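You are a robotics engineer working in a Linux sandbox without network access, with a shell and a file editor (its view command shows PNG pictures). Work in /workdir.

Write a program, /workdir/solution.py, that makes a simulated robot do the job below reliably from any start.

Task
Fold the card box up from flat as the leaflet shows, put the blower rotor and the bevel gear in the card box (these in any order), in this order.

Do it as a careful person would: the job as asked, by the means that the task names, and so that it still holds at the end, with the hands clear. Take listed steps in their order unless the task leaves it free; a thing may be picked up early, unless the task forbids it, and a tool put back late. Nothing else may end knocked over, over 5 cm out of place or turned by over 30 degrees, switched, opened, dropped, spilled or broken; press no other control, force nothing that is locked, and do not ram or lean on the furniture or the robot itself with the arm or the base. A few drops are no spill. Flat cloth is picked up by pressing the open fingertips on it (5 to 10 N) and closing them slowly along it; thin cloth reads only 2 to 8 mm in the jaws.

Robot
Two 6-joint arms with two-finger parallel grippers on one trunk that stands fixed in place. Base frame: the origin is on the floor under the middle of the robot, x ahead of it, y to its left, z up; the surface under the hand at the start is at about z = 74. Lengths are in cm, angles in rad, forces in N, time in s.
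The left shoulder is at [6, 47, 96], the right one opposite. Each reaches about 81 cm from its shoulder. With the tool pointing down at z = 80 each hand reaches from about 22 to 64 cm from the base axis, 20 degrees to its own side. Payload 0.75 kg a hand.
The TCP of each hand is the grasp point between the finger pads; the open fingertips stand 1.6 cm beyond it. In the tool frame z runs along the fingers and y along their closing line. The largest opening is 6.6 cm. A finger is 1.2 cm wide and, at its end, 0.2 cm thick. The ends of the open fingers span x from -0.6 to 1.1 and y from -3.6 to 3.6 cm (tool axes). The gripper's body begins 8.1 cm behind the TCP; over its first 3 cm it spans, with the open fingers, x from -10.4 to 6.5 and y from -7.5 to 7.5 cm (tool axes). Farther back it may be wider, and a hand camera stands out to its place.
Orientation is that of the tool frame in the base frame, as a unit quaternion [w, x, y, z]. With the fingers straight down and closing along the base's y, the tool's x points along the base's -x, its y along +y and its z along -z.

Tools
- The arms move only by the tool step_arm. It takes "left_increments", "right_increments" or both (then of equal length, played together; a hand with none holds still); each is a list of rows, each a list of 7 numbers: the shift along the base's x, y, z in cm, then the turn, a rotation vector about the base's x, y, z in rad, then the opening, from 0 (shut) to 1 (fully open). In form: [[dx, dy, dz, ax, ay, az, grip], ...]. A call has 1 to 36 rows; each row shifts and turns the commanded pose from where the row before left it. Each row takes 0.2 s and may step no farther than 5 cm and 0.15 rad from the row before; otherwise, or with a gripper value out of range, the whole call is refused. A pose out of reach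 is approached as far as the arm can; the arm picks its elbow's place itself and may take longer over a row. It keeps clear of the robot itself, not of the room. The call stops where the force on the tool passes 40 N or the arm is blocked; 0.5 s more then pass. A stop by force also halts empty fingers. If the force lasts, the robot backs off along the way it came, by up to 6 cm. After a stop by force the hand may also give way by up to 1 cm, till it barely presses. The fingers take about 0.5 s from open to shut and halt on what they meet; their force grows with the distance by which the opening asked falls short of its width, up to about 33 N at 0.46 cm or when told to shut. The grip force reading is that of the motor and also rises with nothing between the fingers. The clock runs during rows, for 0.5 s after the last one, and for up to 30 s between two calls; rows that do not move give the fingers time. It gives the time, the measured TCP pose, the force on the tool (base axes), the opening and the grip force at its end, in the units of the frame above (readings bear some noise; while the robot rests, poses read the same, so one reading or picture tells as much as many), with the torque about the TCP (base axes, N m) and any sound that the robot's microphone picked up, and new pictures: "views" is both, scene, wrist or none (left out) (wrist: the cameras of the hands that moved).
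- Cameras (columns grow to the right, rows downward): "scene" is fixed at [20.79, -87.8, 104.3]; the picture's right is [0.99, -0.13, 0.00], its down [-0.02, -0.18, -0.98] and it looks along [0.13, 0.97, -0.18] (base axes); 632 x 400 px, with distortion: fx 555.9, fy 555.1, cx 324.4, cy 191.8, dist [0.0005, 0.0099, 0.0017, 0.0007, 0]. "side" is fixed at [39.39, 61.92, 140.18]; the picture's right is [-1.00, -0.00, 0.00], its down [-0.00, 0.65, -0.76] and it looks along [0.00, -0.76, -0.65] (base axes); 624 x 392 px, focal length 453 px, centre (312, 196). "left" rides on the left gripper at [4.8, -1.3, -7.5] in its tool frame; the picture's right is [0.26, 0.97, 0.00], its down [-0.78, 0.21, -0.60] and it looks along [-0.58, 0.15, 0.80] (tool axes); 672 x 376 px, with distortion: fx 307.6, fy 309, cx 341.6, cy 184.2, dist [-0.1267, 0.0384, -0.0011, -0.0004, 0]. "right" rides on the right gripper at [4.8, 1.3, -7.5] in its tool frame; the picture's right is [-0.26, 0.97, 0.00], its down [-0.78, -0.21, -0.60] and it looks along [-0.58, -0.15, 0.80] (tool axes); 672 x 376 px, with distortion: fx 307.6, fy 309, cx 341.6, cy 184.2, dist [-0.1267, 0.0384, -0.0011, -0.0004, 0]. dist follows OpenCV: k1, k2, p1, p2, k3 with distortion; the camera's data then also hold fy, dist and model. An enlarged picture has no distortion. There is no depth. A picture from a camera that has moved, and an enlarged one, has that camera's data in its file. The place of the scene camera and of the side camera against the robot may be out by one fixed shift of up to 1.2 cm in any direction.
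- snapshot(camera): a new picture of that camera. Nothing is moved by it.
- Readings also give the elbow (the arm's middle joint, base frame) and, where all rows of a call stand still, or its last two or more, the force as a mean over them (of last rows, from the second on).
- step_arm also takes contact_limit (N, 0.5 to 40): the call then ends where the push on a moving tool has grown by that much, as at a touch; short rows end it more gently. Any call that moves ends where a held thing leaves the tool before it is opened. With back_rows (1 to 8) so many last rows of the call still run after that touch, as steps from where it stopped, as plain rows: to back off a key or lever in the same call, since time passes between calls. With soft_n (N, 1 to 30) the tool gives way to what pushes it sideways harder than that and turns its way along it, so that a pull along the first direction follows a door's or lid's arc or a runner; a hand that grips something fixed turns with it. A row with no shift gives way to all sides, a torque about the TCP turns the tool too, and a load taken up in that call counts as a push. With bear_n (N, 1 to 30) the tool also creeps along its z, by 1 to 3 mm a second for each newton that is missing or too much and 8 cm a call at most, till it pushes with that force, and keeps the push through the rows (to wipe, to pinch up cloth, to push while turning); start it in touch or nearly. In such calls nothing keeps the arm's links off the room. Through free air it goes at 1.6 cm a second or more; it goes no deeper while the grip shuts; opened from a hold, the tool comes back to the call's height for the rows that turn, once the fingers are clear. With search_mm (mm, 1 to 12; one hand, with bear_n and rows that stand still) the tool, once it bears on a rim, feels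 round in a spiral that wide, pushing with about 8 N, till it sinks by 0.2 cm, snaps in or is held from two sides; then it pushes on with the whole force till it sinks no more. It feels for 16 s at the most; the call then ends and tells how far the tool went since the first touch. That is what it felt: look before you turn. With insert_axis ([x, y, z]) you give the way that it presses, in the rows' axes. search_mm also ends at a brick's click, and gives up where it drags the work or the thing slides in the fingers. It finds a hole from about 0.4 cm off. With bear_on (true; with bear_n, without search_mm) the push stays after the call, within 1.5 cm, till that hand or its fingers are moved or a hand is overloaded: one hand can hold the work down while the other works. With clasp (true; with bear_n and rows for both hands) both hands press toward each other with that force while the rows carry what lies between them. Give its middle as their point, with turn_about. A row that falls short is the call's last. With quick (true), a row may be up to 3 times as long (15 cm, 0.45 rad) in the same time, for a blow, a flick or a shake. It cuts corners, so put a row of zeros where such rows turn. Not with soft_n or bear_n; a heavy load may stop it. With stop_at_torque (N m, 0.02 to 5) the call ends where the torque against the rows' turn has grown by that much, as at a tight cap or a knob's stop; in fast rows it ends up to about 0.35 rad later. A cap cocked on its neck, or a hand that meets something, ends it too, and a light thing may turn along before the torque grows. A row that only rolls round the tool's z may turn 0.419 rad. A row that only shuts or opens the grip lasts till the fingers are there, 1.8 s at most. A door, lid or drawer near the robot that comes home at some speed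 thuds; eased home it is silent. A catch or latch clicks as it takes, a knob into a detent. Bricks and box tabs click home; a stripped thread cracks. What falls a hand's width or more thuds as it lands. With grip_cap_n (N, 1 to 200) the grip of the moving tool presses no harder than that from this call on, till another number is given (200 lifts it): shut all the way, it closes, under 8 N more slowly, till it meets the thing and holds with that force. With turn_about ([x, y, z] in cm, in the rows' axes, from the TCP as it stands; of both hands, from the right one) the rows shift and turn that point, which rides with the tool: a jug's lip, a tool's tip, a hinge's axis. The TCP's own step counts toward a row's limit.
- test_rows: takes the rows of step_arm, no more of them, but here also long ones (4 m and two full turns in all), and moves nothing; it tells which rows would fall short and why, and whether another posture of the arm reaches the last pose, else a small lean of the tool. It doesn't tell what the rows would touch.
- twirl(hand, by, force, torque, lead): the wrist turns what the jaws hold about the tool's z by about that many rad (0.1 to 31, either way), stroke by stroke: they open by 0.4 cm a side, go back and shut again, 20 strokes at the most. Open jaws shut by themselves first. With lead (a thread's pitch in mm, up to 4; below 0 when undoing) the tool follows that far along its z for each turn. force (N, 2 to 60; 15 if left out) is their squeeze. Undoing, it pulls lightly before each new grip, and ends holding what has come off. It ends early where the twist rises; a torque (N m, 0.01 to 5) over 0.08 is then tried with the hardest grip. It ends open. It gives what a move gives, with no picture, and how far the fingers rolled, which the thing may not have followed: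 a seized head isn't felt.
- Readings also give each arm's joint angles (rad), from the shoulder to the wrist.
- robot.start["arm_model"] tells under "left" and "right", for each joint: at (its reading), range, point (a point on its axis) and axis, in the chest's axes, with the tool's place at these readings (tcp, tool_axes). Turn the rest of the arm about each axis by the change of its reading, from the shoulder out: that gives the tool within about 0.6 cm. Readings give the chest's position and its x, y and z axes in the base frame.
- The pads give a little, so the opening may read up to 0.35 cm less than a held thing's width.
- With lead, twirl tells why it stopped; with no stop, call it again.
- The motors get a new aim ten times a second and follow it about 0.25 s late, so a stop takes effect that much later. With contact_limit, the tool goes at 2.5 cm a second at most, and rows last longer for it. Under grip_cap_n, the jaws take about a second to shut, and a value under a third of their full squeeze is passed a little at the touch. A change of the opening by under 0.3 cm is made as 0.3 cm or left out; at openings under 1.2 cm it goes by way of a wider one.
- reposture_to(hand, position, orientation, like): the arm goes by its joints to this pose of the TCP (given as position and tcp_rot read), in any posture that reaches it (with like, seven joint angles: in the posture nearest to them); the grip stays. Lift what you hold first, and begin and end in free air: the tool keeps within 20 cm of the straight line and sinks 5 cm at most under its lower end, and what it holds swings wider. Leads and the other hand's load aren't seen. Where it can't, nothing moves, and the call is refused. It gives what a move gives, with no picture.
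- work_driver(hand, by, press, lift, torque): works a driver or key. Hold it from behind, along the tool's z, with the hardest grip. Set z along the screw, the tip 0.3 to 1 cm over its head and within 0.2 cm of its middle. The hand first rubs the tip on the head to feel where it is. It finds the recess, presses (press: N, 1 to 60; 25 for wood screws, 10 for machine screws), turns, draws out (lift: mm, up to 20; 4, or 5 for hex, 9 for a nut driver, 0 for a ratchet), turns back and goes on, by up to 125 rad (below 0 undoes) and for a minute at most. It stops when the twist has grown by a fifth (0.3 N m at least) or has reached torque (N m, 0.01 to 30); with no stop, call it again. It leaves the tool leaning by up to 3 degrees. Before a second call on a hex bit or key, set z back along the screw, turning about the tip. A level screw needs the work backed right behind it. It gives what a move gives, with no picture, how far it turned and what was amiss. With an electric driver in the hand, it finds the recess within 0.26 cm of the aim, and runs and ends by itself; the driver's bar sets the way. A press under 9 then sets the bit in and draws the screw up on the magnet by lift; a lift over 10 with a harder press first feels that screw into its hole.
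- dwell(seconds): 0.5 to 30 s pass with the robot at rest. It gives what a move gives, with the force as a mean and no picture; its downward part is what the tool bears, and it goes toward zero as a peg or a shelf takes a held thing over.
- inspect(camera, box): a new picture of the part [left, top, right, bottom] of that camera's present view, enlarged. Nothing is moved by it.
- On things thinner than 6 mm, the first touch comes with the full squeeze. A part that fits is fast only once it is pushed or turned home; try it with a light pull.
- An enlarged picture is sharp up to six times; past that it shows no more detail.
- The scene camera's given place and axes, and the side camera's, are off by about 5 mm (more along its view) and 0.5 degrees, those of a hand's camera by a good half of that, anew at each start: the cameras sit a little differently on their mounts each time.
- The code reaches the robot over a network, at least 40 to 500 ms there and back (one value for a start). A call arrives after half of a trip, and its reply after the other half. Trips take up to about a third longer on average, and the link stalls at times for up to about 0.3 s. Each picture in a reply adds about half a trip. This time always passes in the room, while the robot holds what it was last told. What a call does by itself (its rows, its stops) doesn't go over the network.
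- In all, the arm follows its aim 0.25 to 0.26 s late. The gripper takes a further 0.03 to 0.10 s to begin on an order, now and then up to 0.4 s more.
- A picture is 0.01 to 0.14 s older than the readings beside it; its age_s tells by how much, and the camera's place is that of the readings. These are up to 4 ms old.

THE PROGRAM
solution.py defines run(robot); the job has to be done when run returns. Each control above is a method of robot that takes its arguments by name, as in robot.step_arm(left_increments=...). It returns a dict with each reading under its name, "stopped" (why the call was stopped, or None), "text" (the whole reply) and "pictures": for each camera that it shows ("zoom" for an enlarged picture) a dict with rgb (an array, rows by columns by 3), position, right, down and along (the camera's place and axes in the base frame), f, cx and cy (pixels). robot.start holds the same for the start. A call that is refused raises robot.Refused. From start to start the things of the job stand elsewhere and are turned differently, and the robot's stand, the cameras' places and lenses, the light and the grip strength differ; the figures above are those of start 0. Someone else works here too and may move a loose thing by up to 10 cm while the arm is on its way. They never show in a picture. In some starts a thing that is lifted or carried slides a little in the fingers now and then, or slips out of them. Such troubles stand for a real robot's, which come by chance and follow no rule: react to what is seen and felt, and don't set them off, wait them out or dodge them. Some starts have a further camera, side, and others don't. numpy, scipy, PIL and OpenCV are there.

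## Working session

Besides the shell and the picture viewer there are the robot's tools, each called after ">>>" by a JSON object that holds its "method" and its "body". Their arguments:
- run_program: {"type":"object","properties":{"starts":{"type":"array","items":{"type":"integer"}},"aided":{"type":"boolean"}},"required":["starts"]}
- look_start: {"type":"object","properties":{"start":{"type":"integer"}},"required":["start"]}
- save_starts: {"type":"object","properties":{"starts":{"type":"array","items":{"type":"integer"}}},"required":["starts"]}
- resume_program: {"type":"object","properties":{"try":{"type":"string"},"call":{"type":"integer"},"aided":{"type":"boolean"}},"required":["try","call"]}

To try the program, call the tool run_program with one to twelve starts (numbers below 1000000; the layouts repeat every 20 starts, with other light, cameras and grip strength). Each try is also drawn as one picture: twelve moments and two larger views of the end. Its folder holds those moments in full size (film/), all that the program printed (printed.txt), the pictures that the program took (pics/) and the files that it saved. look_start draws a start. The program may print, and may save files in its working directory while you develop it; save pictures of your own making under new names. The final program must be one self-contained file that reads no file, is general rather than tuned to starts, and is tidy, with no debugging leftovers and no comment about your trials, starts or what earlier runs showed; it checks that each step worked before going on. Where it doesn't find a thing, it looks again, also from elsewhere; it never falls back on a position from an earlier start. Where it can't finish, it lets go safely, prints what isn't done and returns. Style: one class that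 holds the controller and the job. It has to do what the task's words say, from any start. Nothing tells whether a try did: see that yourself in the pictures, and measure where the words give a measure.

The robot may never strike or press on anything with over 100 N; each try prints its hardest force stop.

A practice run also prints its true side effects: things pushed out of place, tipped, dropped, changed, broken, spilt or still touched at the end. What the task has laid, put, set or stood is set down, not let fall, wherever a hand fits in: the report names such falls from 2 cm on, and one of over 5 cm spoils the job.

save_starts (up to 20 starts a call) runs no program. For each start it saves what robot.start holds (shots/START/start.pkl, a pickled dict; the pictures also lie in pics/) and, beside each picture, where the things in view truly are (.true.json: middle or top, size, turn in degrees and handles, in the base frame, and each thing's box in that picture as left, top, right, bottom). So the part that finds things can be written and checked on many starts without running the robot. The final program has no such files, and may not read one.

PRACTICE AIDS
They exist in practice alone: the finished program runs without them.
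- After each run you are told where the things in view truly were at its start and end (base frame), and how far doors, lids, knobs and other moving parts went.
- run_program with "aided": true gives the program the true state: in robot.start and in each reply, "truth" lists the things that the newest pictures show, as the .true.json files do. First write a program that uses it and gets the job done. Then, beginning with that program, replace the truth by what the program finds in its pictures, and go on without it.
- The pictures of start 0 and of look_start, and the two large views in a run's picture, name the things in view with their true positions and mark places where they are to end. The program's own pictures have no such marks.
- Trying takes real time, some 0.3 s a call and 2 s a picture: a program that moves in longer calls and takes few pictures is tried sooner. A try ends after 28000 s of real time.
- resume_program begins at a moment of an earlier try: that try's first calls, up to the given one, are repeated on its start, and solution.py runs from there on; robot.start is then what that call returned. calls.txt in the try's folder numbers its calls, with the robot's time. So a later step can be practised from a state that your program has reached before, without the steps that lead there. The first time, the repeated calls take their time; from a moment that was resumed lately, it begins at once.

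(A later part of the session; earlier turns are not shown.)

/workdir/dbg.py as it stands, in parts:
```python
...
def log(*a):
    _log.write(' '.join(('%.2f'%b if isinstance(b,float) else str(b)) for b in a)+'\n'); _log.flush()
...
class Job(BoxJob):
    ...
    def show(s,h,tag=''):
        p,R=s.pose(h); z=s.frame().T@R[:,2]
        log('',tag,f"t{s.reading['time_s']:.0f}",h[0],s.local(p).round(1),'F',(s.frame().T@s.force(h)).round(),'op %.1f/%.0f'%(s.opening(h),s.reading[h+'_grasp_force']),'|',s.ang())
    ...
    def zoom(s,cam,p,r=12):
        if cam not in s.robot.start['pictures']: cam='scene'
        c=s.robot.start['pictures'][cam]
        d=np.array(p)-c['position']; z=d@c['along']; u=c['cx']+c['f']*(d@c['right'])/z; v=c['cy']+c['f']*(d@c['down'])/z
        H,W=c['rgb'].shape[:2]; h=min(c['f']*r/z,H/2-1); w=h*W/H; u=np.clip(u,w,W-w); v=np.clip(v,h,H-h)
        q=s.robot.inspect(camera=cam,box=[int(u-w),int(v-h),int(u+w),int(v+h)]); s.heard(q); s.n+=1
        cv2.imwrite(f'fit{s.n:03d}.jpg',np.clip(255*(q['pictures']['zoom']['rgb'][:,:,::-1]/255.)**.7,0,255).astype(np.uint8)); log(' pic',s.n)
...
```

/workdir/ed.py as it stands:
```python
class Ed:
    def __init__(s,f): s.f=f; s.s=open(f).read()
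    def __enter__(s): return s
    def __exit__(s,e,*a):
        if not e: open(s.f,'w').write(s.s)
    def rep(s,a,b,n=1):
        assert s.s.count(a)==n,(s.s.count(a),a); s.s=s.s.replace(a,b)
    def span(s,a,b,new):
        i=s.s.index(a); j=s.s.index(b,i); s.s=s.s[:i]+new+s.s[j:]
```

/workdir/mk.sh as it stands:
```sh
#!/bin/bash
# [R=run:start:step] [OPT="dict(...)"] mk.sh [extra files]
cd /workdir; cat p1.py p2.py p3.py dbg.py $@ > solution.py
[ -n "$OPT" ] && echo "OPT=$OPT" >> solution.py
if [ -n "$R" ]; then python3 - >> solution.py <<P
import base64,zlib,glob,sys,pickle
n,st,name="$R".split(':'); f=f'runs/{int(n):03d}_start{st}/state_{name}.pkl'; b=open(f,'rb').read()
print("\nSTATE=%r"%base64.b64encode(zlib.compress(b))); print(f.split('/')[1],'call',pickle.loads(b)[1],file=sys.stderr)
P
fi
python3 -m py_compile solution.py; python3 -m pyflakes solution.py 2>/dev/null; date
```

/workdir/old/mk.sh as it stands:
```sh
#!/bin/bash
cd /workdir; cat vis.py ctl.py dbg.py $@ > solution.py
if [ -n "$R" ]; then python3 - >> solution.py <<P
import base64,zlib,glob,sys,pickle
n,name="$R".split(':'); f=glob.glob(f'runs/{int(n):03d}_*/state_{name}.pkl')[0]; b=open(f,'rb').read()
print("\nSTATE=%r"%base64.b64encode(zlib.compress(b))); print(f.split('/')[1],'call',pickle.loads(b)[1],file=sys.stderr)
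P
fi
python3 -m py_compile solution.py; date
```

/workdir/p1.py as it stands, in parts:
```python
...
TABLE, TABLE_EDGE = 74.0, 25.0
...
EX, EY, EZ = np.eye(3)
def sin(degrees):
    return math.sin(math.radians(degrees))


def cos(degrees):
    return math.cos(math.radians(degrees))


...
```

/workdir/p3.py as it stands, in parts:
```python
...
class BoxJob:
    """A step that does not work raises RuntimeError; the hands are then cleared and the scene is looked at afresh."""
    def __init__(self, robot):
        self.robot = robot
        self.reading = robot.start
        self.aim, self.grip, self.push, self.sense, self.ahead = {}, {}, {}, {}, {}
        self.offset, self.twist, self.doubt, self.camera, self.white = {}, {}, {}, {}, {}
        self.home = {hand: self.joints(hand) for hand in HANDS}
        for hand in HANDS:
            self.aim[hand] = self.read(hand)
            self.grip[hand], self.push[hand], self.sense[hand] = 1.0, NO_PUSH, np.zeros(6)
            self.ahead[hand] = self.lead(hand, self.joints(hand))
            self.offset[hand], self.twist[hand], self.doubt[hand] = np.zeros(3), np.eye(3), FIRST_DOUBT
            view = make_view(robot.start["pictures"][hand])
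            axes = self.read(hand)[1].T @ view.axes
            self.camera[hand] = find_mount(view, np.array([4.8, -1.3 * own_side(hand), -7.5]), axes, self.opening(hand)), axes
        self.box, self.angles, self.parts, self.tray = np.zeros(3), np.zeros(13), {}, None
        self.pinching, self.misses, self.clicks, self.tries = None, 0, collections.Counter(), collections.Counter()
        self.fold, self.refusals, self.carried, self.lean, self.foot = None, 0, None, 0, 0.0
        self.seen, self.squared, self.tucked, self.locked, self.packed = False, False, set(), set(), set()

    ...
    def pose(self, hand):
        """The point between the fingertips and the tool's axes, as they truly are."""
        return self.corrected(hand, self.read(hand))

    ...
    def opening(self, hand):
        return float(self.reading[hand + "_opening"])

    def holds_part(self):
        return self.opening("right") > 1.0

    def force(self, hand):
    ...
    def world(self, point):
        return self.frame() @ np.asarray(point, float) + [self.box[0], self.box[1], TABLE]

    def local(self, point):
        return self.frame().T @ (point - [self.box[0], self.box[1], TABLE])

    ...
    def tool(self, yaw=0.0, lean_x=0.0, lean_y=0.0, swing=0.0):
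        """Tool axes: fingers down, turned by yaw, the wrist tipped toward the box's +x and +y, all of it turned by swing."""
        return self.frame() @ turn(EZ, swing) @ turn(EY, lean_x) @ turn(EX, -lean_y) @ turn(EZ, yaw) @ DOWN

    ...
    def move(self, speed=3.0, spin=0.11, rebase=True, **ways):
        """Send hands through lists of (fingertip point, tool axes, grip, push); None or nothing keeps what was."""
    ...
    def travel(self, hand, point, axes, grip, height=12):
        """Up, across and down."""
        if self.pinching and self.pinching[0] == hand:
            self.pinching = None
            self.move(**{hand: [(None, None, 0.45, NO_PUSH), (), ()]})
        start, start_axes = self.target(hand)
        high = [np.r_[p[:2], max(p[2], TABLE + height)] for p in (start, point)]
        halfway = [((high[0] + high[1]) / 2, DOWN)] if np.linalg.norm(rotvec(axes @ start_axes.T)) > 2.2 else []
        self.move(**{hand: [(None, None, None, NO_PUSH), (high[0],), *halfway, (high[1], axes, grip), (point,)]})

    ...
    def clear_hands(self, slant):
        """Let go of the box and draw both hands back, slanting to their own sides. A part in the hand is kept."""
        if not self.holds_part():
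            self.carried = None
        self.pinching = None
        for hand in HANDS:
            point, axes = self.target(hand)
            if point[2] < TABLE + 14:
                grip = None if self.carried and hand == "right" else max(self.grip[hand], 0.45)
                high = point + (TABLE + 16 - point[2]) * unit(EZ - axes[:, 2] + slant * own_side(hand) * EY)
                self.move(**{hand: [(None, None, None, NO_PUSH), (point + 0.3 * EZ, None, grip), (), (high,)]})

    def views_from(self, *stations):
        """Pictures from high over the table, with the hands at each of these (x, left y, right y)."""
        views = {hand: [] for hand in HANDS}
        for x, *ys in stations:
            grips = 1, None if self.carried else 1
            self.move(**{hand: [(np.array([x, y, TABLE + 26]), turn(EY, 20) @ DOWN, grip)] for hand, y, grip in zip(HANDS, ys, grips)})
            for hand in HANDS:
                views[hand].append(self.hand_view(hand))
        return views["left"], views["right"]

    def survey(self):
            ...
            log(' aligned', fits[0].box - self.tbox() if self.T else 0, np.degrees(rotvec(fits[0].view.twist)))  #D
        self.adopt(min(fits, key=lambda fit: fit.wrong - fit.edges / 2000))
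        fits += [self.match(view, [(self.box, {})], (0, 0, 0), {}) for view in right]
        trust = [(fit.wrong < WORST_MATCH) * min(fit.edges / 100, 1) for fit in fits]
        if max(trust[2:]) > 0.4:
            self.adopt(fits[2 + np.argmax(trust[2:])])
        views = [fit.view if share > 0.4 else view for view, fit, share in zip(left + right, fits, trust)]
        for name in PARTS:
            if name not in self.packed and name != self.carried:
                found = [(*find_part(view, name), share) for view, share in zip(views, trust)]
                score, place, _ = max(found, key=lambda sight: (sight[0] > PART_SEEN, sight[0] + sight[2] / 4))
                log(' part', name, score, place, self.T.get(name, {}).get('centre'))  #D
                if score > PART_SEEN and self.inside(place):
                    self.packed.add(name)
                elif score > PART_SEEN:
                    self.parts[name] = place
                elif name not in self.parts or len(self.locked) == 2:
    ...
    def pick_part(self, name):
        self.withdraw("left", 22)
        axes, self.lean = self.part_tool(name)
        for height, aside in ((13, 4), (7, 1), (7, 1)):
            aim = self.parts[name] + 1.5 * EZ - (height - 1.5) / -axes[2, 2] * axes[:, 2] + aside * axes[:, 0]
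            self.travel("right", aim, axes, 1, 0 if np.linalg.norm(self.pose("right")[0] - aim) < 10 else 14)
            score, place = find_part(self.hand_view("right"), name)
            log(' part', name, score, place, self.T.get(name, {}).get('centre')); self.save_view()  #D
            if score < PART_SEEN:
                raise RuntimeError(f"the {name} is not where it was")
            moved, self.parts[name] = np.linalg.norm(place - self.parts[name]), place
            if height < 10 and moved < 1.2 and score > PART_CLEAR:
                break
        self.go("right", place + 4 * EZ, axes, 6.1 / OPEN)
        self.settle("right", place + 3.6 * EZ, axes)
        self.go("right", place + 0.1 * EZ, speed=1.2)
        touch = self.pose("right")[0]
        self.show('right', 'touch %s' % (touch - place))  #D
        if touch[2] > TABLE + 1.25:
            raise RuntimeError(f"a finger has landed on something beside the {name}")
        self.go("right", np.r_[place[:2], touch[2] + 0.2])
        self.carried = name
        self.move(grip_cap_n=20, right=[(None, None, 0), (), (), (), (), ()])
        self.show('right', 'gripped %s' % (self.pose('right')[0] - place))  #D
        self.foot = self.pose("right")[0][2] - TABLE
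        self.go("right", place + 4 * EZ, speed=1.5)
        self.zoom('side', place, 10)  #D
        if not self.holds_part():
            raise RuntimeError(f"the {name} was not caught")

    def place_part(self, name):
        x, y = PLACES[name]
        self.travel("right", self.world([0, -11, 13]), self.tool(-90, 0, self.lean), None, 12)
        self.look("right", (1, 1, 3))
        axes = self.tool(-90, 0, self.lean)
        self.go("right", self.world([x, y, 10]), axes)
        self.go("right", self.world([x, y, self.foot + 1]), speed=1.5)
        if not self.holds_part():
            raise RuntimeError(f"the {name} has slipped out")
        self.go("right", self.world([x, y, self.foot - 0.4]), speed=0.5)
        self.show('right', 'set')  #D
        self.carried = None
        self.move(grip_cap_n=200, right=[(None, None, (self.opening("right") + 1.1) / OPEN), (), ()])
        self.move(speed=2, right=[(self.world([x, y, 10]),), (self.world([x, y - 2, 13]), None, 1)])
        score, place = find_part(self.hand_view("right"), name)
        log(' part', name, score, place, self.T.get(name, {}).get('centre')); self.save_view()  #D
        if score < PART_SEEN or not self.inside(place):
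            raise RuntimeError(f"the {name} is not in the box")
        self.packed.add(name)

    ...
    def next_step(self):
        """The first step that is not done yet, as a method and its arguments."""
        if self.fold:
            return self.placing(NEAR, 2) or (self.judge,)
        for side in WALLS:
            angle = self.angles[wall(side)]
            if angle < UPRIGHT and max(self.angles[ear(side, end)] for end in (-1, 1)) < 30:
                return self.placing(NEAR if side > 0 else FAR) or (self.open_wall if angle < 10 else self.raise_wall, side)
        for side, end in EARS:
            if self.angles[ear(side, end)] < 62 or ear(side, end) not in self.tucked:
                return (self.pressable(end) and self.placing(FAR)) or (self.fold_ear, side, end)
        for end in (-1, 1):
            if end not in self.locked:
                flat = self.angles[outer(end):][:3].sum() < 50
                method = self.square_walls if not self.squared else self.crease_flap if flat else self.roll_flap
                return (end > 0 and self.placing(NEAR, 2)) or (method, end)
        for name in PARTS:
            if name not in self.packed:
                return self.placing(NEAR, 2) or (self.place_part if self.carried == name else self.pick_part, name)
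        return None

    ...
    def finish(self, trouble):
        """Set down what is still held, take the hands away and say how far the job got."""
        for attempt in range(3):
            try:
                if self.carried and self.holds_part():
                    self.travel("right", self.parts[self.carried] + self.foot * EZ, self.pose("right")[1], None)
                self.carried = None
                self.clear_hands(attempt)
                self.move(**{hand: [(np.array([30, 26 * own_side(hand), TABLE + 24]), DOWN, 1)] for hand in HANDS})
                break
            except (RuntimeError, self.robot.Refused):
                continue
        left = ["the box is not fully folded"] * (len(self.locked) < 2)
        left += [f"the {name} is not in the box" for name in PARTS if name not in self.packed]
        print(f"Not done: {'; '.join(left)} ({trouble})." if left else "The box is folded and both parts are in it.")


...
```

```bash
cd /workdir && python3 - <<'P'
from ed import Ed
with Ed('p3.py') as e:
    e.rep('''    def holds_part(self):
        return self.opening("right") > 1.0
''','''    def carried(self):
        """The part that is between the right hand's fingers, if any."""
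        return self.taken if self.grip["right"] == 0 and self.opening("right") > 1.0 else None
''')
    e.rep('''self.fold, self.refusals, self.carried, self.lean''','''self.fold, self.refusals, self.taken, self.lean''')
    e.rep('''        if not self.holds_part():
            self.carried = None
        self.pinching = None
''','''        self.pinching = None
''')
    e.rep('''None if self.carried and hand == "right"''','''None if self.carried() and hand == "right"''')
    e.rep('''None if self.carried else 1''','''None if self.carried() else 1''')
    e.rep('''name != self.carried:''','''name != self.carried():''')
    e.rep('''        self.carried = name
''','''        self.taken = name
''')
    e.rep('''if not self.holds_part():''','''if not self.carried():''',2)
    e.rep('''        self.show('right', 'set')  #D
        self.carried = None
''','''        self.show('right', 'set')  #D
''')
    e.rep('''if self.carried == name else''','''if self.carried() == name else''')
    e.rep('''                if self.carried and self.holds_part():
                    self.travel("right", self.parts[self.carried] + self.foot * EZ, self.pose("right")[1], None)
                self.carried = None
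''','''                if self.carried():
                    self.travel("right", self.parts[self.taken] + self.foot * EZ, self.pose("right")[1], None)
                self.taken = None
''')
P
grep -n "carried\|taken" p3.py
cat > inj.py <<'P'

class Job(Job):
    drop={}
    def place_part(s,name):
        if name in s.drop and s.tries['place_part',name]==1:
            s.travel("right", s.world(s.drop[name]), s.tool(-90, 0, s.lean), None, 12)
            s.move(right=[(None,None,0.85),(),(None,None,0),()])
            s.zoom('side',s.world([0,-10,3]),25)
            raise RuntimeError('a move was stopped')
        BoxJob.place_part(s,name)
_begin=begin
def begin(robot):
    x=_begin(robot); x.taken=x.__dict__.pop('carried',getattr(x,'taken',None)); return x
P
grep "STEP.*pick_part blower" runs/093_start{40,42,44,50,52}/log.txt
```

```text
64:        self.fold, self.refusals, self.taken, self.lean, self.foot = None, 0, None, 0, 0.0
86:    def carried(self):
88:        return self.taken if self.grip["right"] == 0 and self.opening("right") > 1.0 else None
342:                grip = None if self.carried() and hand == "right" else max(self.grip[hand], 0.45)
350:            grips = 1, None if self.carried() else 1
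375:            if name not in self.packed and name != self.carried():
497:        self.show(hand, 'carried')  #D
827:        self.taken = name
833:        if not self.carried():
843:        if not self.carried():
882:                return self.placing(NEAR, 2) or (self.place_part if self.carried() == name else self.pick_part, name)
908:                if self.carried():
909:                    self.travel("right", self.parts[self.taken] + self.foot * EZ, self.pose("right")[1], None)
910:                self.taken = None
runs/093_start40/log.txt:STEP 19 pick_part blower rotor call 332 t533 | 
runs/093_start42/log.txt:STEP 18 pick_part blower rotor call 311 t534 | 
runs/093_start44/log.txt:STEP 19 pick_part blower rotor call 336 t589 | 
runs/093_start50/log.txt:STEP 19 pick_part blower rotor call 335 t596 | 
runs/093_start52/log.txt:STEP 18 pick_part blower rotor call 312 t606 | 
```

```bash
cd /workdir && cat > inj.py <<'P'

class Job(Job):
    def rng(s,tag):
        return np.random.default_rng(int(abs(s.robot.start['left_position'][0]*977+s.robot.start['right_position'][1]*313)*100)+len(tag))
    def pick_part(s,name):
        if s.tries['pick_part',name]==1:
            r=s.rng(name); a=r.uniform(0,360); d=r.uniform(5,10)*np.array([cos(a),sin(a),0]); p=s.parts[name]+d
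            p[0]=np.clip(p[0],22,48); s.parts[name]=p; log(' INJ shift',d)
        BoxJob.pick_part(s,name)
    def place_part(s,name):
        if s.tries['place_part',name]==1:
            r=s.rng(name+'x'); f=r.uniform(0,1.3); a=s.pose('right')[0]; b=s.world([0,-11,13]); p=a+(b-a)*f; p[2]=TABLE+(12 if f>0.15 else 7)
            log(' INJ drop',f,s.local(p))
            s.travel("right", p, s.pose('right')[1], None, p[2]-TABLE)
            s.move(right=[(None,None,0.85),(),(None,None,0),()])
            s.zoom('side',s.world([0,-14,3]),25)
            log(' INJ now',s.T.get(name))
            raise RuntimeError('a move was stopped')
        BoxJob.place_part(s,name)
P
OPT="dict(maxfail=14,maxrep=6,tmax=1800)" ./mk.sh inj.py
```

```text
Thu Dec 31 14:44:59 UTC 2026
```

>>> {"method": "run_program", "body": {"starts": [54,55,56,59,60,61,62,63], "aided": true}}

```text
start 54: the program ran to its end; ended at 894 s after 486 calls; force stops 1, the hardest at 40 N; side effects: om rotor was dropped, not set down; blower rotor was let fall 10 cm into its place; picture: runs/095_start54/film.png
truly, at the start (base frame, cm): card box middle [33.5, 25.0, 74.1], turned -92.0 degrees; blower rotor middle [22.4, -9.6, 75.7], turned 179.0 degrees; card box inside top [33.9, 25.0, 74.3], turned -92.0 degrees; bevel gear middle [22.2, -17.6, 75.6], turned 179.0 degrees; card box right inner wall middle [32.7, 4.1, 74.1], turned to 0.0 degrees (shut 90.0, open 0.0); card box right wall top middle [32.8, 7.5, 74.1], turned to 0.0 degrees (shut 90.0, open 0.0); card box right outer wall middle [33.0, 11.0, 74.1], turned to 0.0 degrees (shut 90.0, open 0.0); card box right front ear middle [23.3, 11.9, 74.1], turned to 0.0 degrees (shut 90.0, open 0.0); order tray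 middle [22.3, -13.6, 74.6], turned 179.0 degrees; card box right back ear middle [42.7, 11.1, 74.1], turned to 0.0 degrees (shut 90.0, open 0.0); card box left outer wall middle [34.1, 39.0, 74.1], turned to 0.0 degrees (shut 90.0, open 0.0); card box left front ear middle [24.4, 38.9, 74.1], turned to 0.0 degrees (shut 90.0, open 0.0); card box left wall top middle [34.3, 42.5, 74.1], turned to 0.0 degrees (shut 90.0, open 0.0); card box front wall middle [23.7, 25.4, 74.1], turned to 0.0 degrees (shut 90.0, open 0.0); card box left back ear middle [43.8, 38.1, 74.1], turned to 0.0 degrees (shut 90.0, open 0.0); card box back wall middle [43.4, 24.6, 74.1], turned to 0.0 degrees (shut 90.0, open 0.0)
truly, at the end (base frame, cm): card box middle [31.6, 5.9, 74.1], turned -96.0 degrees; blower rotor middle [32.4, 3.1, 76.5], turned 103.0 degrees; card box inside top [32.0, 5.8, 74.3], turned -96.0 degrees; bevel gear middle [34.6, 10.0, 75.7], turned -108.0 degrees; card box left wall top middle [32.7, 16.3, 80.5], turned to 86.2 degrees (shut 90.0, open 0.0); card box left front ear middle [28.9, 16.7, 77.3], turned to 89.6 degrees (shut 90.0, open 0.0); card box left outer wall middle [32.7, 16.7, 77.3], turned to 89.5 degrees (shut 90.0, open 0.0); card box left inner wall middle [32.6, 15.9, 77.4], turned to 93.1 degrees (shut 90.0, open 0.0); card box left back ear middle [36.4, 15.9, 77.3], turned to 89.6 degrees (shut 90.0, open 0.0); order tray middle [22.1, -15.1, 74.6], turned 178.0 degrees; card box right wall top middle [30.5, -4.6, 80.5], turned to 89.7 degrees (shut 90.0, open 0.0); card box front wall middle [24.8, 6.6, 77.3], turned to 86.7 degrees (shut 90.0, open 0.0); folded teal t-shirt middle [52.2, -25.0, 79.2], turned -90.0 degrees; card box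 right outer wall middle [30.4, -4.9, 77.3], turned to 89.5 degrees (shut 90.0, open 0.0); card box right back ear middle [34.2, -5.0, 77.3], turned to 89.6 degrees (shut 90.0, open 0.0); card box right inner wall middle [30.5, -4.2, 77.4], turned to 89.6 degrees (shut 90.0, open 0.0)
truly, parts that move: card box right inner wall turns from 90 (shut) to 0 (open) degrees: 0 at the start, 0 to 109.9 on the way, 89.6 at the end; card box right wall top turns from 90 (shut) to 0 (open) degrees: 0 at the start, 0 to 98.6 on the way, 89.7 at the end; card box right outer wall turns from 90 (shut) to 0 (open) degrees: 0 at the start, -0.4 to 90.4 on the way, 89.5 at the end; card box right front ear turns from 90 (shut) to 0 (open) degrees: 0 at the start, -25.5 to 148.8 on the way, 89.6 at the end; card box right back ear turns from 90 (shut) to 0 (open) degrees: 0 at the start, -44.9 to 157.7 on the way, 89.6 at the end; card box left outer wall turns from 90 (shut) to 0 (open) degrees: 0 at the start, -0.1 to 90.4 on the way, 89.5 at the end; card box left front ear turns from 90 (shut) to 0 (open) degrees: 0 at the start, -25.5 to 153 on the way, 89.6 at the end; card box left wall top turns from 90 (shut) to 0 (open) degrees: 0 at the start, 0 to 99.7 on the way, 86.2 at the end
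The box is folded and both parts are in it.

start 55: the program ran to its end; ended at 863 s after 415 calls; force stops 0; side effects: none; picture: runs/095_start55/film.png
truly, at the start (base frame, cm): card box middle [29.7, 26.9, 74.1], turned -93.0 degrees; blower rotor middle [27.6, -15.2, 75.7], turned -64.0 degrees; card box inside top [30.0, 26.8, 74.3], turned -93.0 degrees; bevel gear middle [34.8, -11.7, 75.6], turned -64.0 degrees; card box right inner wall middle [28.4, 6.0, 74.1], turned to 0.0 degrees (shut 90.0, open 0.0); card box right wall top middle [28.6, 9.4, 74.1], turned to 0.0 degrees (shut 90.0, open 0.0); card box right outer wall middle [28.8, 12.9, 74.1], turned to 0.0 degrees (shut 90.0, open 0.0); order tray middle [31.2, -13.5, 74.6], turned -64.0 degrees; card box right back ear middle [38.5, 12.8, 74.1], turned to 0.0 degrees (shut 90.0, open 0.0); card box right front ear middle [19.2, 14.0, 74.1], turned to 0.0 degrees (shut 90.0, open 0.0); card box left back ear middle [40.1, 39.7, 74.1], turned to 0.0 degrees (shut 90.0, open 0.0); card box back wall middle [39.5, 26.3, 74.1], turned to 0.0 degrees (shut 90.0, open 0.0); card box left outer wall middle [30.5, 40.8, 74.1], turned to 0.0 degrees (shut 90.0, open 0.0); card box left wall top middle [30.7, 44.3, 74.1], turned to 0.0 degrees (shut 90.0, open 0.0); card box left inner wall middle [30.9, 47.7, 74.1], turned to 0.0 degrees (shut 90.0, open 0.0); card box left front ear middle [20.8, 40.9, 74.1], turned to 0.0 degrees (shut 90.0, open 0.0)
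truly, at the end (base frame, cm): card box middle [33.4, 9.7, 74.1], turned -90.0 degrees; blower rotor middle [33.0, 11.1, 75.6], turned -166.0 degrees; card box inside top [33.8, 9.7, 74.3], turned -90.0 degrees; bevel gear middle [33.5, 5.9, 75.5], turned 14.0 degrees; card box left wall top middle [33.4, 20.2, 80.5], turned to 86.9 degrees (shut 90.0, open 0.0); card box left front ear middle [29.5, 20.2, 77.3], turned to 89.6 degrees (shut 90.0, open 0.0); card box left outer wall middle [33.4, 20.6, 77.3], turned to 89.5 degrees (shut 90.0, open 0.0); card box left inner wall middle [33.4, 19.9, 77.4], turned to 92.4 degrees (shut 90.0, open 0.0); card box left back ear middle [37.2, 20.2, 77.3], turned to 89.6 degrees (shut 90.0, open 0.0); order tray middle [30.4, -14.5, 74.6], turned -62.0 degrees; card box front wall middle [26.6, 9.7, 77.3], turned to 86.8 degrees (shut 90.0, open 0.0); card box back wall middle [40.2, 9.7, 77.3], turned to 87.5 degrees (shut 90.0, open 0.0); card box right wall top middle [33.4, -0.8, 80.5], turned to 89.9 degrees (shut 90.0, open 0.0); folded teal t-shirt middle [57.2, -25.0, 79.2], turned -90.0 degrees; card box right outer wall middle [33.4, -1.1, 77.3], turned to 89.5 degrees (shut 90.0, open 0.0); card box right front ear middle [29.6, -0.8, 77.3], turned to 89.6 degrees (shut 90.0, open 0.0)
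truly, parts that move: card box right inner wall turns from 90 (shut) to 0 (open) degrees: 0 at the start, 0 to 109.7 on the way, 89.5 at the end; card box right wall top turns from 90 (shut) to 0 (open) degrees: 0 at the start, 0 to 99.7 on the way, 89.9 at the end; card box right outer wall turns from 90 (shut) to 0 (open) degrees: 0 at the start, 0 to 90.4 on the way, 89.5 at the end; card box right back ear turns from 90 (shut) to 0 (open) degrees: 0 at the start, -24.4 to 150.6 on the way, 89.6 at the end; card box right front ear turns from 90 (shut) to 0 (open) degrees: 0 at the start, -25.7 to 153.1 on the way, 89.6 at the end; card box left back ear turns from 90 (shut) to 0 (open) degrees: 0 at the start, -24.4 to 150.4 on the way, 89.6 at the end; card box back wall turns from 90 (shut) to 0 (open) degrees: 0 at the start, 0 to 145.2 on the way, 87.5 at the end; card box left outer wall turns from 90 (shut) to 0 (open) degrees: 0 at the start, -0.1 to 90.4 on the way, 89.5 at the end
The box is folded and both parts are in it.

start 56: the program ran to its end; ended at 753 s after 401 calls; force stops 0; side effects: none; picture: runs/095_start56/film.png
truly, at the start (base frame, cm): card box middle [32.5, 16.1, 74.1], turned -82.0 degrees; blower rotor middle [33.3, -22.5, 75.7], turned 11.0 degrees; card box inside top [32.9, 16.1, 74.3], turned -82.0 degrees; bevel gear middle [31.7, -14.7, 75.6], turned 11.0 degrees; card box right inner wall middle [35.5, -4.6, 74.1], turned to 0.0 degrees (shut 90.0, open 0.0); card box right wall top middle [35.0, -1.2, 74.1], turned to 0.0 degrees (shut 90.0, open 0.0); order tray middle [32.5, -18.6, 74.6], turned 11.0 degrees; card box right outer wall middle [34.5, 2.2, 74.1], turned to 0.0 degrees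 (shut 90.0, open 0.0); card box right front ear middle [24.9, 1.3, 74.1], turned to 0.0 degrees (shut 90.0, open 0.0); card box front wall middle [22.7, 14.6, 74.1], turned to 0.0 degrees (shut 90.0, open 0.0); card box back wall middle [42.2, 17.5, 74.1], turned to 0.0 degrees (shut 90.0, open 0.0); card box right back ear middle [44.0, 4.2, 74.1], turned to 0.0 degrees (shut 90.0, open 0.0); card box left outer wall middle [30.4, 29.9, 74.1], turned to 0.0 degrees (shut 90.0, open 0.0); card box left front ear middle [20.9, 28.0, 74.1], turned to 0.0 degrees (shut 90.0, open 0.0); card box left back ear middle [40.0, 30.8, 74.1], turned to 0.0 degrees (shut 90.0, open 0.0); card box left wall top middle [29.9, 33.4, 74.1], turned to 0.0 degrees (shut 90.0, open 0.0)
truly, at the end (base frame, cm): card box middle [32.3, 6.5, 74.1], turned -89.0 degrees; blower rotor middle [32.0, 8.5, 75.6], turned -47.0 degrees; card box inside top [32.7, 6.5, 74.3], turned -89.0 degrees; bevel gear middle [32.0, 2.5, 75.5], turned -31.0 degrees; card box left wall top middle [32.2, 17.0, 80.5], turned to 87.7 degrees (shut 90.0, open 0.0); card box left outer wall middle [32.1, 17.3, 77.3], turned to 89.5 degrees (shut 90.0, open 0.0); card box left front ear middle [28.3, 16.9, 77.3], turned to 89.6 degrees (shut 90.0, open 0.0); card box left inner wall middle [32.2, 16.6, 77.4], turned to 91.7 degrees (shut 90.0, open 0.0); card box left back ear middle [35.9, 17.0, 77.3], turned to 89.6 degrees (shut 90.0, open 0.0); order tray middle [31.0, -18.5, 74.6], turned -1.0 degrees; card box right wall top middle [32.4, -4.1, 80.5], turned to 87.9 degrees (shut 90.0, open 0.0); card box front wall middle [25.5, 6.4, 77.3], turned to 87.1 degrees (shut 90.0, open 0.0); card box right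 outer wall middle [32.4, -4.4, 77.3], turned to 89.5 degrees (shut 90.0, open 0.0); card box back wall middle [39.0, 6.5, 77.3], turned to 88.3 degrees (shut 90.0, open 0.0); card box right front ear middle [28.6, -4.1, 77.3], turned to 89.6 degrees (shut 90.0, open 0.0); card box right inner wall middle [32.4, -3.7, 77.4], turned to 91.5 degrees (shut 90.0, open 0.0)
truly, parts that move: card box right inner wall turns from 90 (shut) to 0 (open) degrees: 0 at the start, 0 to 108 on the way, 91.5 at the end; card box right wall top turns from 90 (shut) to 0 (open) degrees: 0 at the start, 0 to 98.7 on the way, 87.9 at the end; card box right outer wall turns from 90 (shut) to 0 (open) degrees: 0 at the start, -0.7 to 90.4 on the way, 89.5 at the end; card box right front ear turns from 90 (shut) to 0 (open) degrees: 0 at the start, -27.9 to 151.7 on the way, 89.6 at the end; card box front wall turns from 90 (shut) to 0 (open) degrees: 0 at the start, 0 to 146.7 on the way, 87.1 at the end; card box back wall turns from 90 (shut) to 0 (open) degrees: 0 at the start, 0 to 145.3 on the way, 88.3 at the end; card box right back ear turns from 90 (shut) to 0 (open) degrees: 0 at the start, -24.6 to 161.2 on the way, 89.6 at the end; card box left outer wall turns from 90 (shut) to 0 (open) degrees: 0 at the start, 0 to 90.4 on the way, 89.5 at the end
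The box is folded and both parts are in it.

start 59: the program ran to its end; ended at 667 s after 423 calls; force stops 0; side effects: none; picture: runs/095_start59/film.png
truly, at the start (base frame, cm): card box middle [37.6, 17.2, 74.1], turned -67.0 degrees; blower rotor middle [35.7, -15.0, 75.7], turned -92.0 degrees; card box inside top [38.0, 17.4, 74.3], turned -67.0 degrees; bevel gear middle [43.7, -15.3, 75.6], turned -92.0 degrees; order tray middle [39.7, -15.2, 74.6], turned -92.0 degrees; card box right front ear middle [33.9, 1.0, 74.1], turned to 0.0 degrees (shut 90.0, open 0.0); card box right inner wall middle [45.7, -2.1, 74.1], turned to 0.0 degrees (shut 90.0, open 0.0); card box right wall top middle [44.4, 1.1, 74.1], turned to 0.0 degrees (shut 90.0, open 0.0); card box right outer wall middle [43.0, 4.3, 74.1], turned to 0.0 degrees (shut 90.0, open 0.0); card box back wall middle [46.6, 21.0, 74.1], turned to 0.0 degrees (shut 90.0, open 0.0); card box left outer wall middle [32.1, 30.1, 74.1], turned to 0.0 degrees (shut 90.0, open 0.0); card box front wall middle [28.6, 13.4, 74.1], turned to 0.0 degrees (shut 90.0, open 0.0); card box left back ear middle [41.3, 33.4, 74.1], turned to 0.0 degrees (shut 90.0, open 0.0); card box left wall top middle [30.8, 33.3, 74.1], turned to 0.0 degrees (shut 90.0, open 0.0); card box left front ear middle [23.4, 25.9, 74.1], turned to 0.0 degrees (shut 90.0, open 0.0); card box left inner wall middle [29.5, 36.5, 74.1], turned to 0.0 degrees (shut 90.0, open 0.0)
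truly, at the end (base frame, cm): card box middle [32.2, 7.0, 74.1], turned -90.0 degrees; blower rotor middle [32.0, 8.7, 75.6], turned -93.0 degrees; card box inside top [32.6, 7.0, 74.3], turned -90.0 degrees; bevel gear middle [32.2, 3.0, 75.5], turned -89.0 degrees; card box left wall top middle [32.2, 17.5, 80.4], turned to 94.4 degrees (shut 90.0, open 0.0); card box left outer wall middle [32.2, 17.8, 77.3], turned to 89.6 degrees (shut 90.0, open 0.0); card box left front ear middle [28.4, 17.5, 77.3], turned to 89.6 degrees (shut 90.0, open 0.0); card box left inner wall middle [32.2, 17.1, 77.3], turned to 84.9 degrees (shut 90.0, open 0.0); card box left back ear middle [36.0, 17.5, 77.3], turned to 89.6 degrees (shut 90.0, open 0.0); card box right wall top middle [32.2, -3.6, 80.5], turned to 87.3 degrees (shut 90.0, open 0.0); order tray middle [41.2, -14.8, 74.6], turned -92.0 degrees; card box front wall middle [25.4, 7.0, 77.3], turned to 87.3 degrees (shut 90.0, open 0.0); card box back wall middle [39.0, 7.0, 77.3], turned to 87.6 degrees (shut 90.0, open 0.0); card box right outer wall middle [32.2, -3.9, 77.3], turned to 89.5 degrees (shut 90.0, open 0.0); card box right front ear middle [28.4, -3.6, 77.3], turned to 89.6 degrees (shut 90.0, open 0.0); card box right inner wall middle [32.2, -3.2, 77.4], turned to 92.1 degrees (shut 90.0, open 0.0)
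truly, parts that move: card box right front ear turns from 90 (shut) to 0 (open) degrees: 0 at the start, -34.5 to 149.5 on the way, 89.6 at the end; card box right inner wall turns from 90 (shut) to 0 (open) degrees: 0 at the start, 0 to 107.5 on the way, 92.1 at the end; card box right wall top turns from 90 (shut) to 0 (open) degrees: 0 at the start, 0 to 99.5 on the way, 87.3 at the end; card box right outer wall turns from 90 (shut) to 0 (open) degrees: 0 at the start, 0 to 90.4 on the way, 89.5 at the end; card box back wall turns from 90 (shut) to 0 (open) degrees: 0 at the start, 0 to 147.2 on the way, 87.6 at the end; card box left outer wall turns from 90 (shut) to 0 (open) degrees: 0 at the start, -0.2 to 90.4 on the way, 89.6 at the end; card box front wall turns from 90 (shut) to 0 (open) degrees: 0 at the start, 0 to 148.5 on the way, 87.3 at the end; card box left back ear turns from 90 (shut) to 0 (open) degrees: 0 at the start, -28.6 to 154.4 on the way, 89.6 at the end
The box is folded and both parts are in it.

start 60: the program ran to its end; ended at 15 s after 28 calls; force stops 0; side effects: none; picture: runs/095_start60/film.png
truly, at the start (base frame, cm): card box middle [35.4, 0.5, 74.1], turned -54.0 degrees; blower rotor middle [32.0, -25.2, 75.7], turned -102.0 degrees; card box inside top [35.7, 0.7, 74.3], turned -54.0 degrees; bevel gear middle [39.9, -26.9, 75.6], turned -102.0 degrees; card box back wall middle [43.3, 6.3, 74.1], turned to 0.0 degrees (shut 90.0, open 0.0); card box front wall middle [27.5, -5.3, 74.1], turned to 0.0 degrees (shut 90.0, open 0.0); card box left outer wall middle [27.1, 11.8, 74.1], turned to 0.0 degrees (shut 90.0, open 0.0); card box right outer wall middle [43.7, -10.8, 74.1],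 turned to 0.0 degrees (shut 90.0, open 0.0); order tray middle [35.9, -26.0, 74.6], turned -102.0 degrees; card box left back ear middle [35.2, 17.1, 74.1], turned to 0.0 degrees (shut 90.0, open 0.0); card box left front ear middle [19.6, 5.7, 74.1], turned to 0.0 degrees (shut 90.0, open 0.0); card box right back ear middle [51.2, -4.7, 74.1], turned to 0.0 degrees (shut 90.0, open 0.0); card box left wall top middle [25.0, 14.6, 74.1], turned to 0.0 degrees (shut 90.0, open 0.0); card box right front ear middle [35.5, -16.1, 74.1], turned to 0.0 degrees (shut 90.0, open 0.0); card box right wall top middle [45.7, -13.6, 74.1], turned to 0.0 degrees (shut 90.0, open 0.0); card box left inner wall middle [23.0, 17.4, 74.1], turned to 0.0 degrees (shut 90.0, open 0.0)
truly, at the end (base frame, cm): card box middle [35.4, 0.5, 74.1], turned -54.0 degrees; blower rotor middle [32.0, -25.2, 75.7], turned -102.0 degrees; card box inside top [35.7, 0.7, 74.3], turned -54.0 degrees; bevel gear middle [39.9, -26.9, 75.6], turned -102.0 degrees; card box right front ear middle [35.5, -16.1, 74.1], turned to 0.0 degrees (shut 90.0, open 0.0); card box right outer wall middle [43.7, -10.8, 74.1], turned to 0.0 degrees (shut 90.0, open 0.0); card box back wall middle [43.3, 6.3, 74.1], turned to 0.0 degrees (shut 90.0, open 0.0); card box right wall top middle [45.7, -13.6, 74.1], turned to 0.0 degrees (shut 90.0, open 0.0); card box front wall middle [27.5, -5.3, 74.1], turned to 0.0 degrees (shut 90.0, open 0.0); order tray middle [35.9, -26.0, 74.6], turned -102.0 degrees; card box right inner wall middle [47.7, -16.4, 74.1], turned to 0.0 degrees (shut 90.0, open 0.0); card box left back ear middle [35.2, 17.1, 74.1], turned to 0.0 degrees (shut 90.0, open 0.0); card box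 left outer wall middle [27.1, 11.8, 74.1], turned to 0.0 degrees (shut 90.0, open 0.0); card box right back ear middle [51.2, -4.7, 74.1], turned to 0.0 degrees (shut 90.0, open 0.0); card box left wall top middle [25.0, 14.6, 74.1], turned to 0.0 degrees (shut 90.0, open 0.0); card box left inner wall middle [23.0, 17.4, 74.1], turned to 0.0 degrees (shut 90.0, open 0.0)
truly, parts that move: card box back wall turns from 90 (shut) to 0 (open) degrees: 0 at the start, 0 to 0 on the way, 0 at the end; card box front wall turns from 90 (shut) to 0 (open) degrees: 0 at the start, 0 to 0 on the way, 0 at the end; card box left outer wall turns from 90 (shut) to 0 (open) degrees: 0 at the start, 0 to 0 on the way, 0 at the end; card box right outer wall turns from 90 (shut) to 0 (open) degrees: 0 at the start, 0 to 0 on the way, 0 at the end; card box left back ear turns from 90 (shut) to 0 (open) degrees: 0 at the start, 0 to 0 on the way, 0 at the end; card box left front ear turns from 90 (shut) to 0 (open) degrees: 0 at the start, 0 to 0 on the way, 0 at the end; card box right back ear turns from 90 (shut) to 0 (open) degrees: 0 at the start, 0 to 0 on the way, 0 at the end; card box left wall top turns from 90 (shut) to 0 (open) degrees: 0 at the start, 0 to 0 on the way, 0 at the end

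start 61: the program ran to its end; ended at 697 s after 373 calls; force stops 2, the hardest at 41 N; side effects: none; picture: runs/095_start61/film.png
truly, at the start (base frame, cm): card box middle [38.7, 23.0, 74.1], turned -101.0 degrees; blower rotor middle [25.9, -7.7, 75.7], turned -149.0 degrees; card box inside top [39.1, 22.9, 74.3], turned -101.0 degrees; bevel gear middle [30.0, -14.5, 75.6], turned -149.0 degrees; card box front wall middle [29.1, 24.8, 74.1], turned to 0.0 degrees (shut 90.0, open 0.0); card box left front ear middle [31.8, 38.0, 74.1], turned to 0.0 degrees (shut 90.0, open 0.0); card box left outer wall middle [41.4, 36.7, 74.1], turned to 0.0 degrees (shut 90.0, open 0.0); card box left wall top middle [42.1, 40.1, 74.1], turned to 0.0 degrees (shut 90.0, open 0.0); card box back wall middle [48.4, 21.1, 74.1], turned to 0.0 degrees (shut 90.0, open 0.0); card box right front ear middle [26.7, 11.6, 74.1], turned to 0.0 degrees (shut 90.0, open 0.0); card box left back ear middle [50.8, 34.4, 74.1], turned to 0.0 degrees (shut 90.0, open 0.0); card box right outer wall middle [36.1, 9.2, 74.1], turned to 0.0 degrees (shut 90.0, open 0.0); card box left inner wall middle [42.7, 43.5, 74.1], turned to 0.0 degrees (shut 90.0, open 0.0); order tray middle [28.0, -11.1, 74.6], turned -149.0 degrees; card box right inner wall middle [34.8, 2.4, 74.1], turned to 0.0 degrees (shut 90.0, open 0.0); card box right wall top middle [35.4, 5.8, 74.1], turned to 0.0 degrees (shut 90.0, open 0.0)
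truly, at the end (base frame, cm): card box middle [32.4, 24.2, 74.1], turned -85.0 degrees; blower rotor middle [25.9, -8.0, 75.7], turned -149.0 degrees; card box inside top [32.8, 24.2, 74.3], turned -85.0 degrees; bevel gear middle [30.0, -14.9, 75.6], turned -148.0 degrees; card box front wall middle [25.1, 23.6, 77.2], turned to 78.0 degrees (shut 90.0, open 0.0); card box left front ear middle [27.1, 34.7, 77.7], turned to 81.5 degrees (shut 90.0, open 0.0); card box back wall middle [39.3, 24.8, 77.3], turned to 84.0 degrees (shut 90.0, open 0.0); card box left back ear middle [35.5, 36.1, 77.4], turned to 69.9 degrees (shut 90.0, open 0.0); card box right front ear middle [29.0, 13.3, 77.7], turned to 88.8 degrees (shut 90.0, open 0.0); card box left outer wall middle [31.1, 38.2, 74.2], turned to 0.1 degrees (shut 90.0, open 0.0); order tray middle [28.0, -11.5, 74.6], turned -148.0 degrees; card box right back ear middle [40.6, 11.4, 77.2], turned to -1.1 degrees (shut 90.0, open 0.0); card box left wall top middle [30.8, 41.6, 74.2], turned to 0.0 degrees (shut 90.0, open 0.0); card box right outer wall middle [33.6, 10.3, 74.1], turned to -0.0 degrees (shut 90.0, open 0.0); folded teal t-shirt middle [52.2, -25.0, 79.2], turned -90.0 degrees; card box left inner wall middle [30.5, 45.0, 74.2], turned to -0.1 degrees (shut 90.0, open 0.0)
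truly, parts that move: card box front wall turns from 90 (shut) to 0 (open) degrees: 0 at the start, -0.1 to 148 on the way, 78 at the end; card box left front ear turns from 90 (shut) to 0 (open) degrees: 0 at the start, -32.1 to 138.3 on the way, 81.5 at the end; card box left outer wall turns from 90 (shut) to 0 (open) degrees: 0 at the start, -0.2 to 0.3 on the way, 0.1 at the end; card box left wall top turns from 90 (shut) to 0 (open) degrees: 0 at the start, 0 to 0.3 on the way, 0 at the end; card box back wall turns from 90 (shut) to 0 (open) degrees: 0 at the start, 0 to 140.9 on the way, 84 at the end; card box right front ear turns from 90 (shut) to 0 (open) degrees: 0 at the start, -32.1 to 149.8 on the way, 88.8 at the end; card box left back ear turns from 90 (shut) to 0 (open) degrees: 0 at the start, -12.5 to 119.7 on the way, 69.9 at the end; card box right outer wall turns from 90 (shut) to 0 (open) degrees: 0 at the start, 0 to 1.7 on the way, -0 at the end
Not done: the box is not fully folded; the blower rotor is not in the box; the bevel gear is not in the box (the work lies out of reach).

start 62: the program ran to its end; ended at 766 s after 480 calls; force stops 0; side effects: none; picture: runs/095_start62/film.png
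truly, at the start (base frame, cm): card box middle [41.0, 17.5, 74.1], turned -110.0 degrees; blower rotor middle [34.1, -12.4, 75.7], turned -86.0 degrees; card box inside top [41.3, 17.3, 74.3], turned -110.0 degrees; bevel gear middle [42.1, -11.8, 75.6], turned -86.0 degrees; card box right inner wall middle [33.8, -2.2, 74.1], turned to 0.0 degrees (shut 90.0, open 0.0); order tray middle [38.1, -12.1, 74.6], turned -86.0 degrees; card box right wall top middle [35.0, 1.0, 74.1], turned to 0.0 degrees (shut 90.0, open 0.0); card box right outer wall middle [36.2, 4.3, 74.1], turned to 0.0 degrees (shut 90.0, open 0.0); card box right back ear middle [45.4, 1.5, 74.1], turned to 0.0 degrees (shut 90.0, open 0.0); card box right front ear middle [27.3, 8.1, 74.1], turned to 0.0 degrees (shut 90.0, open 0.0); card box front wall middle [31.7, 20.8, 74.1], turned to 0.0 degrees (shut 90.0, open 0.0); card box back wall middle [50.2, 14.1, 74.1], turned to 0.0 degrees (shut 90.0, open 0.0); card box left front ear middle [36.5, 33.5, 74.1], turned to 0.0 degrees (shut 90.0, open 0.0); card box left outer wall middle [45.7, 30.6, 74.1], turned to 0.0 degrees (shut 90.0, open 0.0); card box left wall top middle [46.9, 33.9, 74.1], turned to 0.0 degrees (shut 90.0, open 0.0); folded teal t-shirt middle [62.2, -30.0, 79.2], turned -90.0 degrees
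truly, at the end (base frame, cm): card box middle [32.4, 5.9, 74.1], turned -89.0 degrees; blower rotor middle [32.8, 7.8, 75.6], turned -84.0 degrees; card box inside top [32.8, 5.9, 74.3], turned -89.0 degrees; bevel gear middle [25.2, -32.9, 75.4], turned -86.0 degrees; card box right wall top middle [32.6, -4.6, 80.5], turned to 85.8 degrees (shut 90.0, open 0.0); card box front wall middle [25.6, 5.8, 77.3], turned to 87.6 degrees (shut 90.0, open 0.0); card box left wall top middle [32.3, 16.4, 80.5], turned to 86.5 degrees (shut 90.0, open 0.0); card box right front ear middle [28.8, -4.7, 77.3], turned to 89.6 degrees (shut 90.0, open 0.0); card box right inner wall middle [32.6, -4.2, 77.4], turned to 93.5 degrees (shut 90.0, open 0.0); card box right outer wall middle [32.6, -5.0, 77.3], turned to 89.5 degrees (shut 90.0, open 0.0); card box back wall middle [39.2, 6.0, 77.3], turned to 87.8 degrees (shut 90.0, open 0.0); card box right back ear middle [36.4, -4.6, 77.3], turned to 89.6 degrees (shut 90.0, open 0.0); card box left inner wall middle [32.3, 16.0, 77.4], turned to 92.8 degrees (shut 90.0, open 0.0); card box left front ear middle [28.5, 16.4, 77.3], turned to 89.6 degrees (shut 90.0, open 0.0); card box left outer wall middle [32.3, 16.8, 77.3], turned to 89.6 degrees (shut 90.0, open 0.0); card box left back ear middle [36.1, 16.5, 77.3], turned to 89.6 degrees (shut 90.0, open 0.0)
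truly, parts that move: card box right inner wall turns from 90 (shut) to 0 (open) degrees: 0 at the start, 0 to 107.1 on the way, 93.5 at the end; card box right wall top turns from 90 (shut) to 0 (open) degrees: 0 at the start, 0 to 99.4 on the way, 85.8 at the end; card box right outer wall turns from 90 (shut) to 0 (open) degrees: 0 at the start, 0 to 90.4 on the way, 89.5 at the end; card box right back ear turns from 90 (shut) to 0 (open) degrees: 0 at the start, -28.7 to 154.4 on the way, 89.6 at the end; card box right front ear turns from 90 (shut) to 0 (open) degrees: 0 at the start, -36 to 151.8 on the way, 89.6 at the end; card box front wall turns from 90 (shut) to 0 (open) degrees: 0 at the start, 0 to 148.8 on the way, 87.6 at the end; card box back wall turns from 90 (shut) to 0 (open) degrees: 0 at the start, 0 to 147.2 on the way, 87.8 at the end; card box left front ear turns from 90 (shut) to 0 (open) degrees: 0 at the start, -36 to 147.3 on the way, 89.6 at the end

start 63: the program ran to its end; ended at 849 s after 460 calls; force stops 1, the hardest at 50 N; side effects: none; picture: runs/095_start63/film.png
truly, at the start (base frame, cm): card box middle [26.0, 19.8, 74.1], turned -66.0 degrees; blower rotor middle [25.2, -20.2, 75.7], turned -3.0 degrees; card box inside top [26.4, 19.9, 74.3], turned -66.0 degrees; bevel gear middle [25.6, -12.2, 75.6], turned -3.0 degrees; card box right inner wall middle [34.6, 0.7, 74.1], turned to 0.0 degrees (shut 90.0, open 0.0); card box right wall top middle [33.2, 3.8, 74.1], turned to 0.0 degrees (shut 90.0, open 0.0); card box right outer wall middle [31.7, 7.0, 74.1], turned to 0.0 degrees (shut 90.0, open 0.0); card box right front ear middle [22.7, 3.5, 74.1], turned to 0.0 degrees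 (shut 90.0, open 0.0); order tray middle [25.4, -16.2, 74.6], turned -3.0 degrees; card box right back ear middle [40.4, 11.4, 74.1], turned to 0.0 degrees (shut 90.0, open 0.0); card box back wall middle [35.0, 23.8, 74.1], turned to 0.0 degrees (shut 90.0, open 0.0); box leaflet middle [63.5, 19.4, 87.3], turned -107.0 degrees; card box left back ear middle [29.3, 36.0, 74.1], turned to 0.0 degrees (shut 90.0, open 0.0); card box front wall middle [17.0, 15.7, 74.1], turned to 0.0 degrees (shut 90.0, open 0.0); card box left outer wall middle [20.3, 32.5, 74.1], turned to 0.0 degrees (shut 90.0, open 0.0); folded teal t-shirt middle [52.2, -30.0, 79.2], turned -90.0 degrees
truly, at the end (base frame, cm): card box middle [32.3, 5.4, 74.1], turned -90.0 degrees; blower rotor middle [32.2, 7.0, 75.6], turned -92.0 degrees; card box inside top [32.7, 5.4, 74.3], turned -90.0 degrees; bevel gear middle [32.1, 1.1, 75.7], turned -69.0 degrees; card box left wall top middle [32.2, 16.0, 80.4], turned to 90.9 degrees (shut 90.0, open 0.0); card box left outer wall middle [32.2, 16.3, 77.3], turned to 89.5 degrees (shut 90.0, open 0.0); card box left front ear middle [28.4, 15.9, 77.3], turned to 89.6 degrees (shut 90.0, open 0.0); card box left inner wall middle [32.2, 15.6, 77.3], turned to 88.5 degrees (shut 90.0, open 0.0); card box left back ear middle [36.0, 16.0, 77.3], turned to 89.6 degrees (shut 90.0, open 0.0); order tray middle [24.1, -16.6, 74.6], turned -4.0 degrees; card box right wall top middle [32.3, -5.1, 80.5], turned to 88.8 degrees (shut 90.0, open 0.0); folded teal t-shirt middle [52.2, -30.0, 79.2], turned -90.0 degrees; card box right outer wall middle [32.3, -5.4, 77.3], turned to 89.5 degrees (shut 90.0, open 0.0); card box right front ear middle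 [28.5, -5.1, 77.3], turned to 89.6 degrees (shut 90.0, open 0.0); card box right inner wall middle [32.3, -4.7, 77.4], turned to 90.6 degrees (shut 90.0, open 0.0); card box right back ear middle [36.1, -5.1, 77.3], turned to 89.6 degrees (shut 90.0, open 0.0)
truly, parts that move: card box right inner wall turns from 90 (shut) to 0 (open) degrees: 0 at the start, 0 to 109.7 on the way, 90.6 at the end; card box right wall top turns from 90 (shut) to 0 (open) degrees: 0 at the start, 0 to 99 on the way, 88.8 at the end; card box right outer wall turns from 90 (shut) to 0 (open) degrees: 0 at the start, 0 to 90.4 on the way, 89.5 at the end; card box right front ear turns from 90 (shut) to 0 (open) degrees: 0 at the start, -30 to 151.5 on the way, 89.6 at the end; card box right back ear turns from 90 (shut) to 0 (open) degrees: 0 at the start, -16.7 to 164 on the way, 89.6 at the end; card box back wall turns from 90 (shut) to 0 (open) degrees: 0 at the start, 0 to 142.4 on the way, 87.3 at the end; card box left back ear turns from 90 (shut) to 0 (open) degrees: 0 at the start, -16.7 to 156.2 on the way, 89.6 at the end; card box front wall turns from 90 (shut) to 0 (open) degrees: 0 at the start, 0 to 147.5 on the way, 87.2 at the end
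The box is folded and both parts are in it.
```

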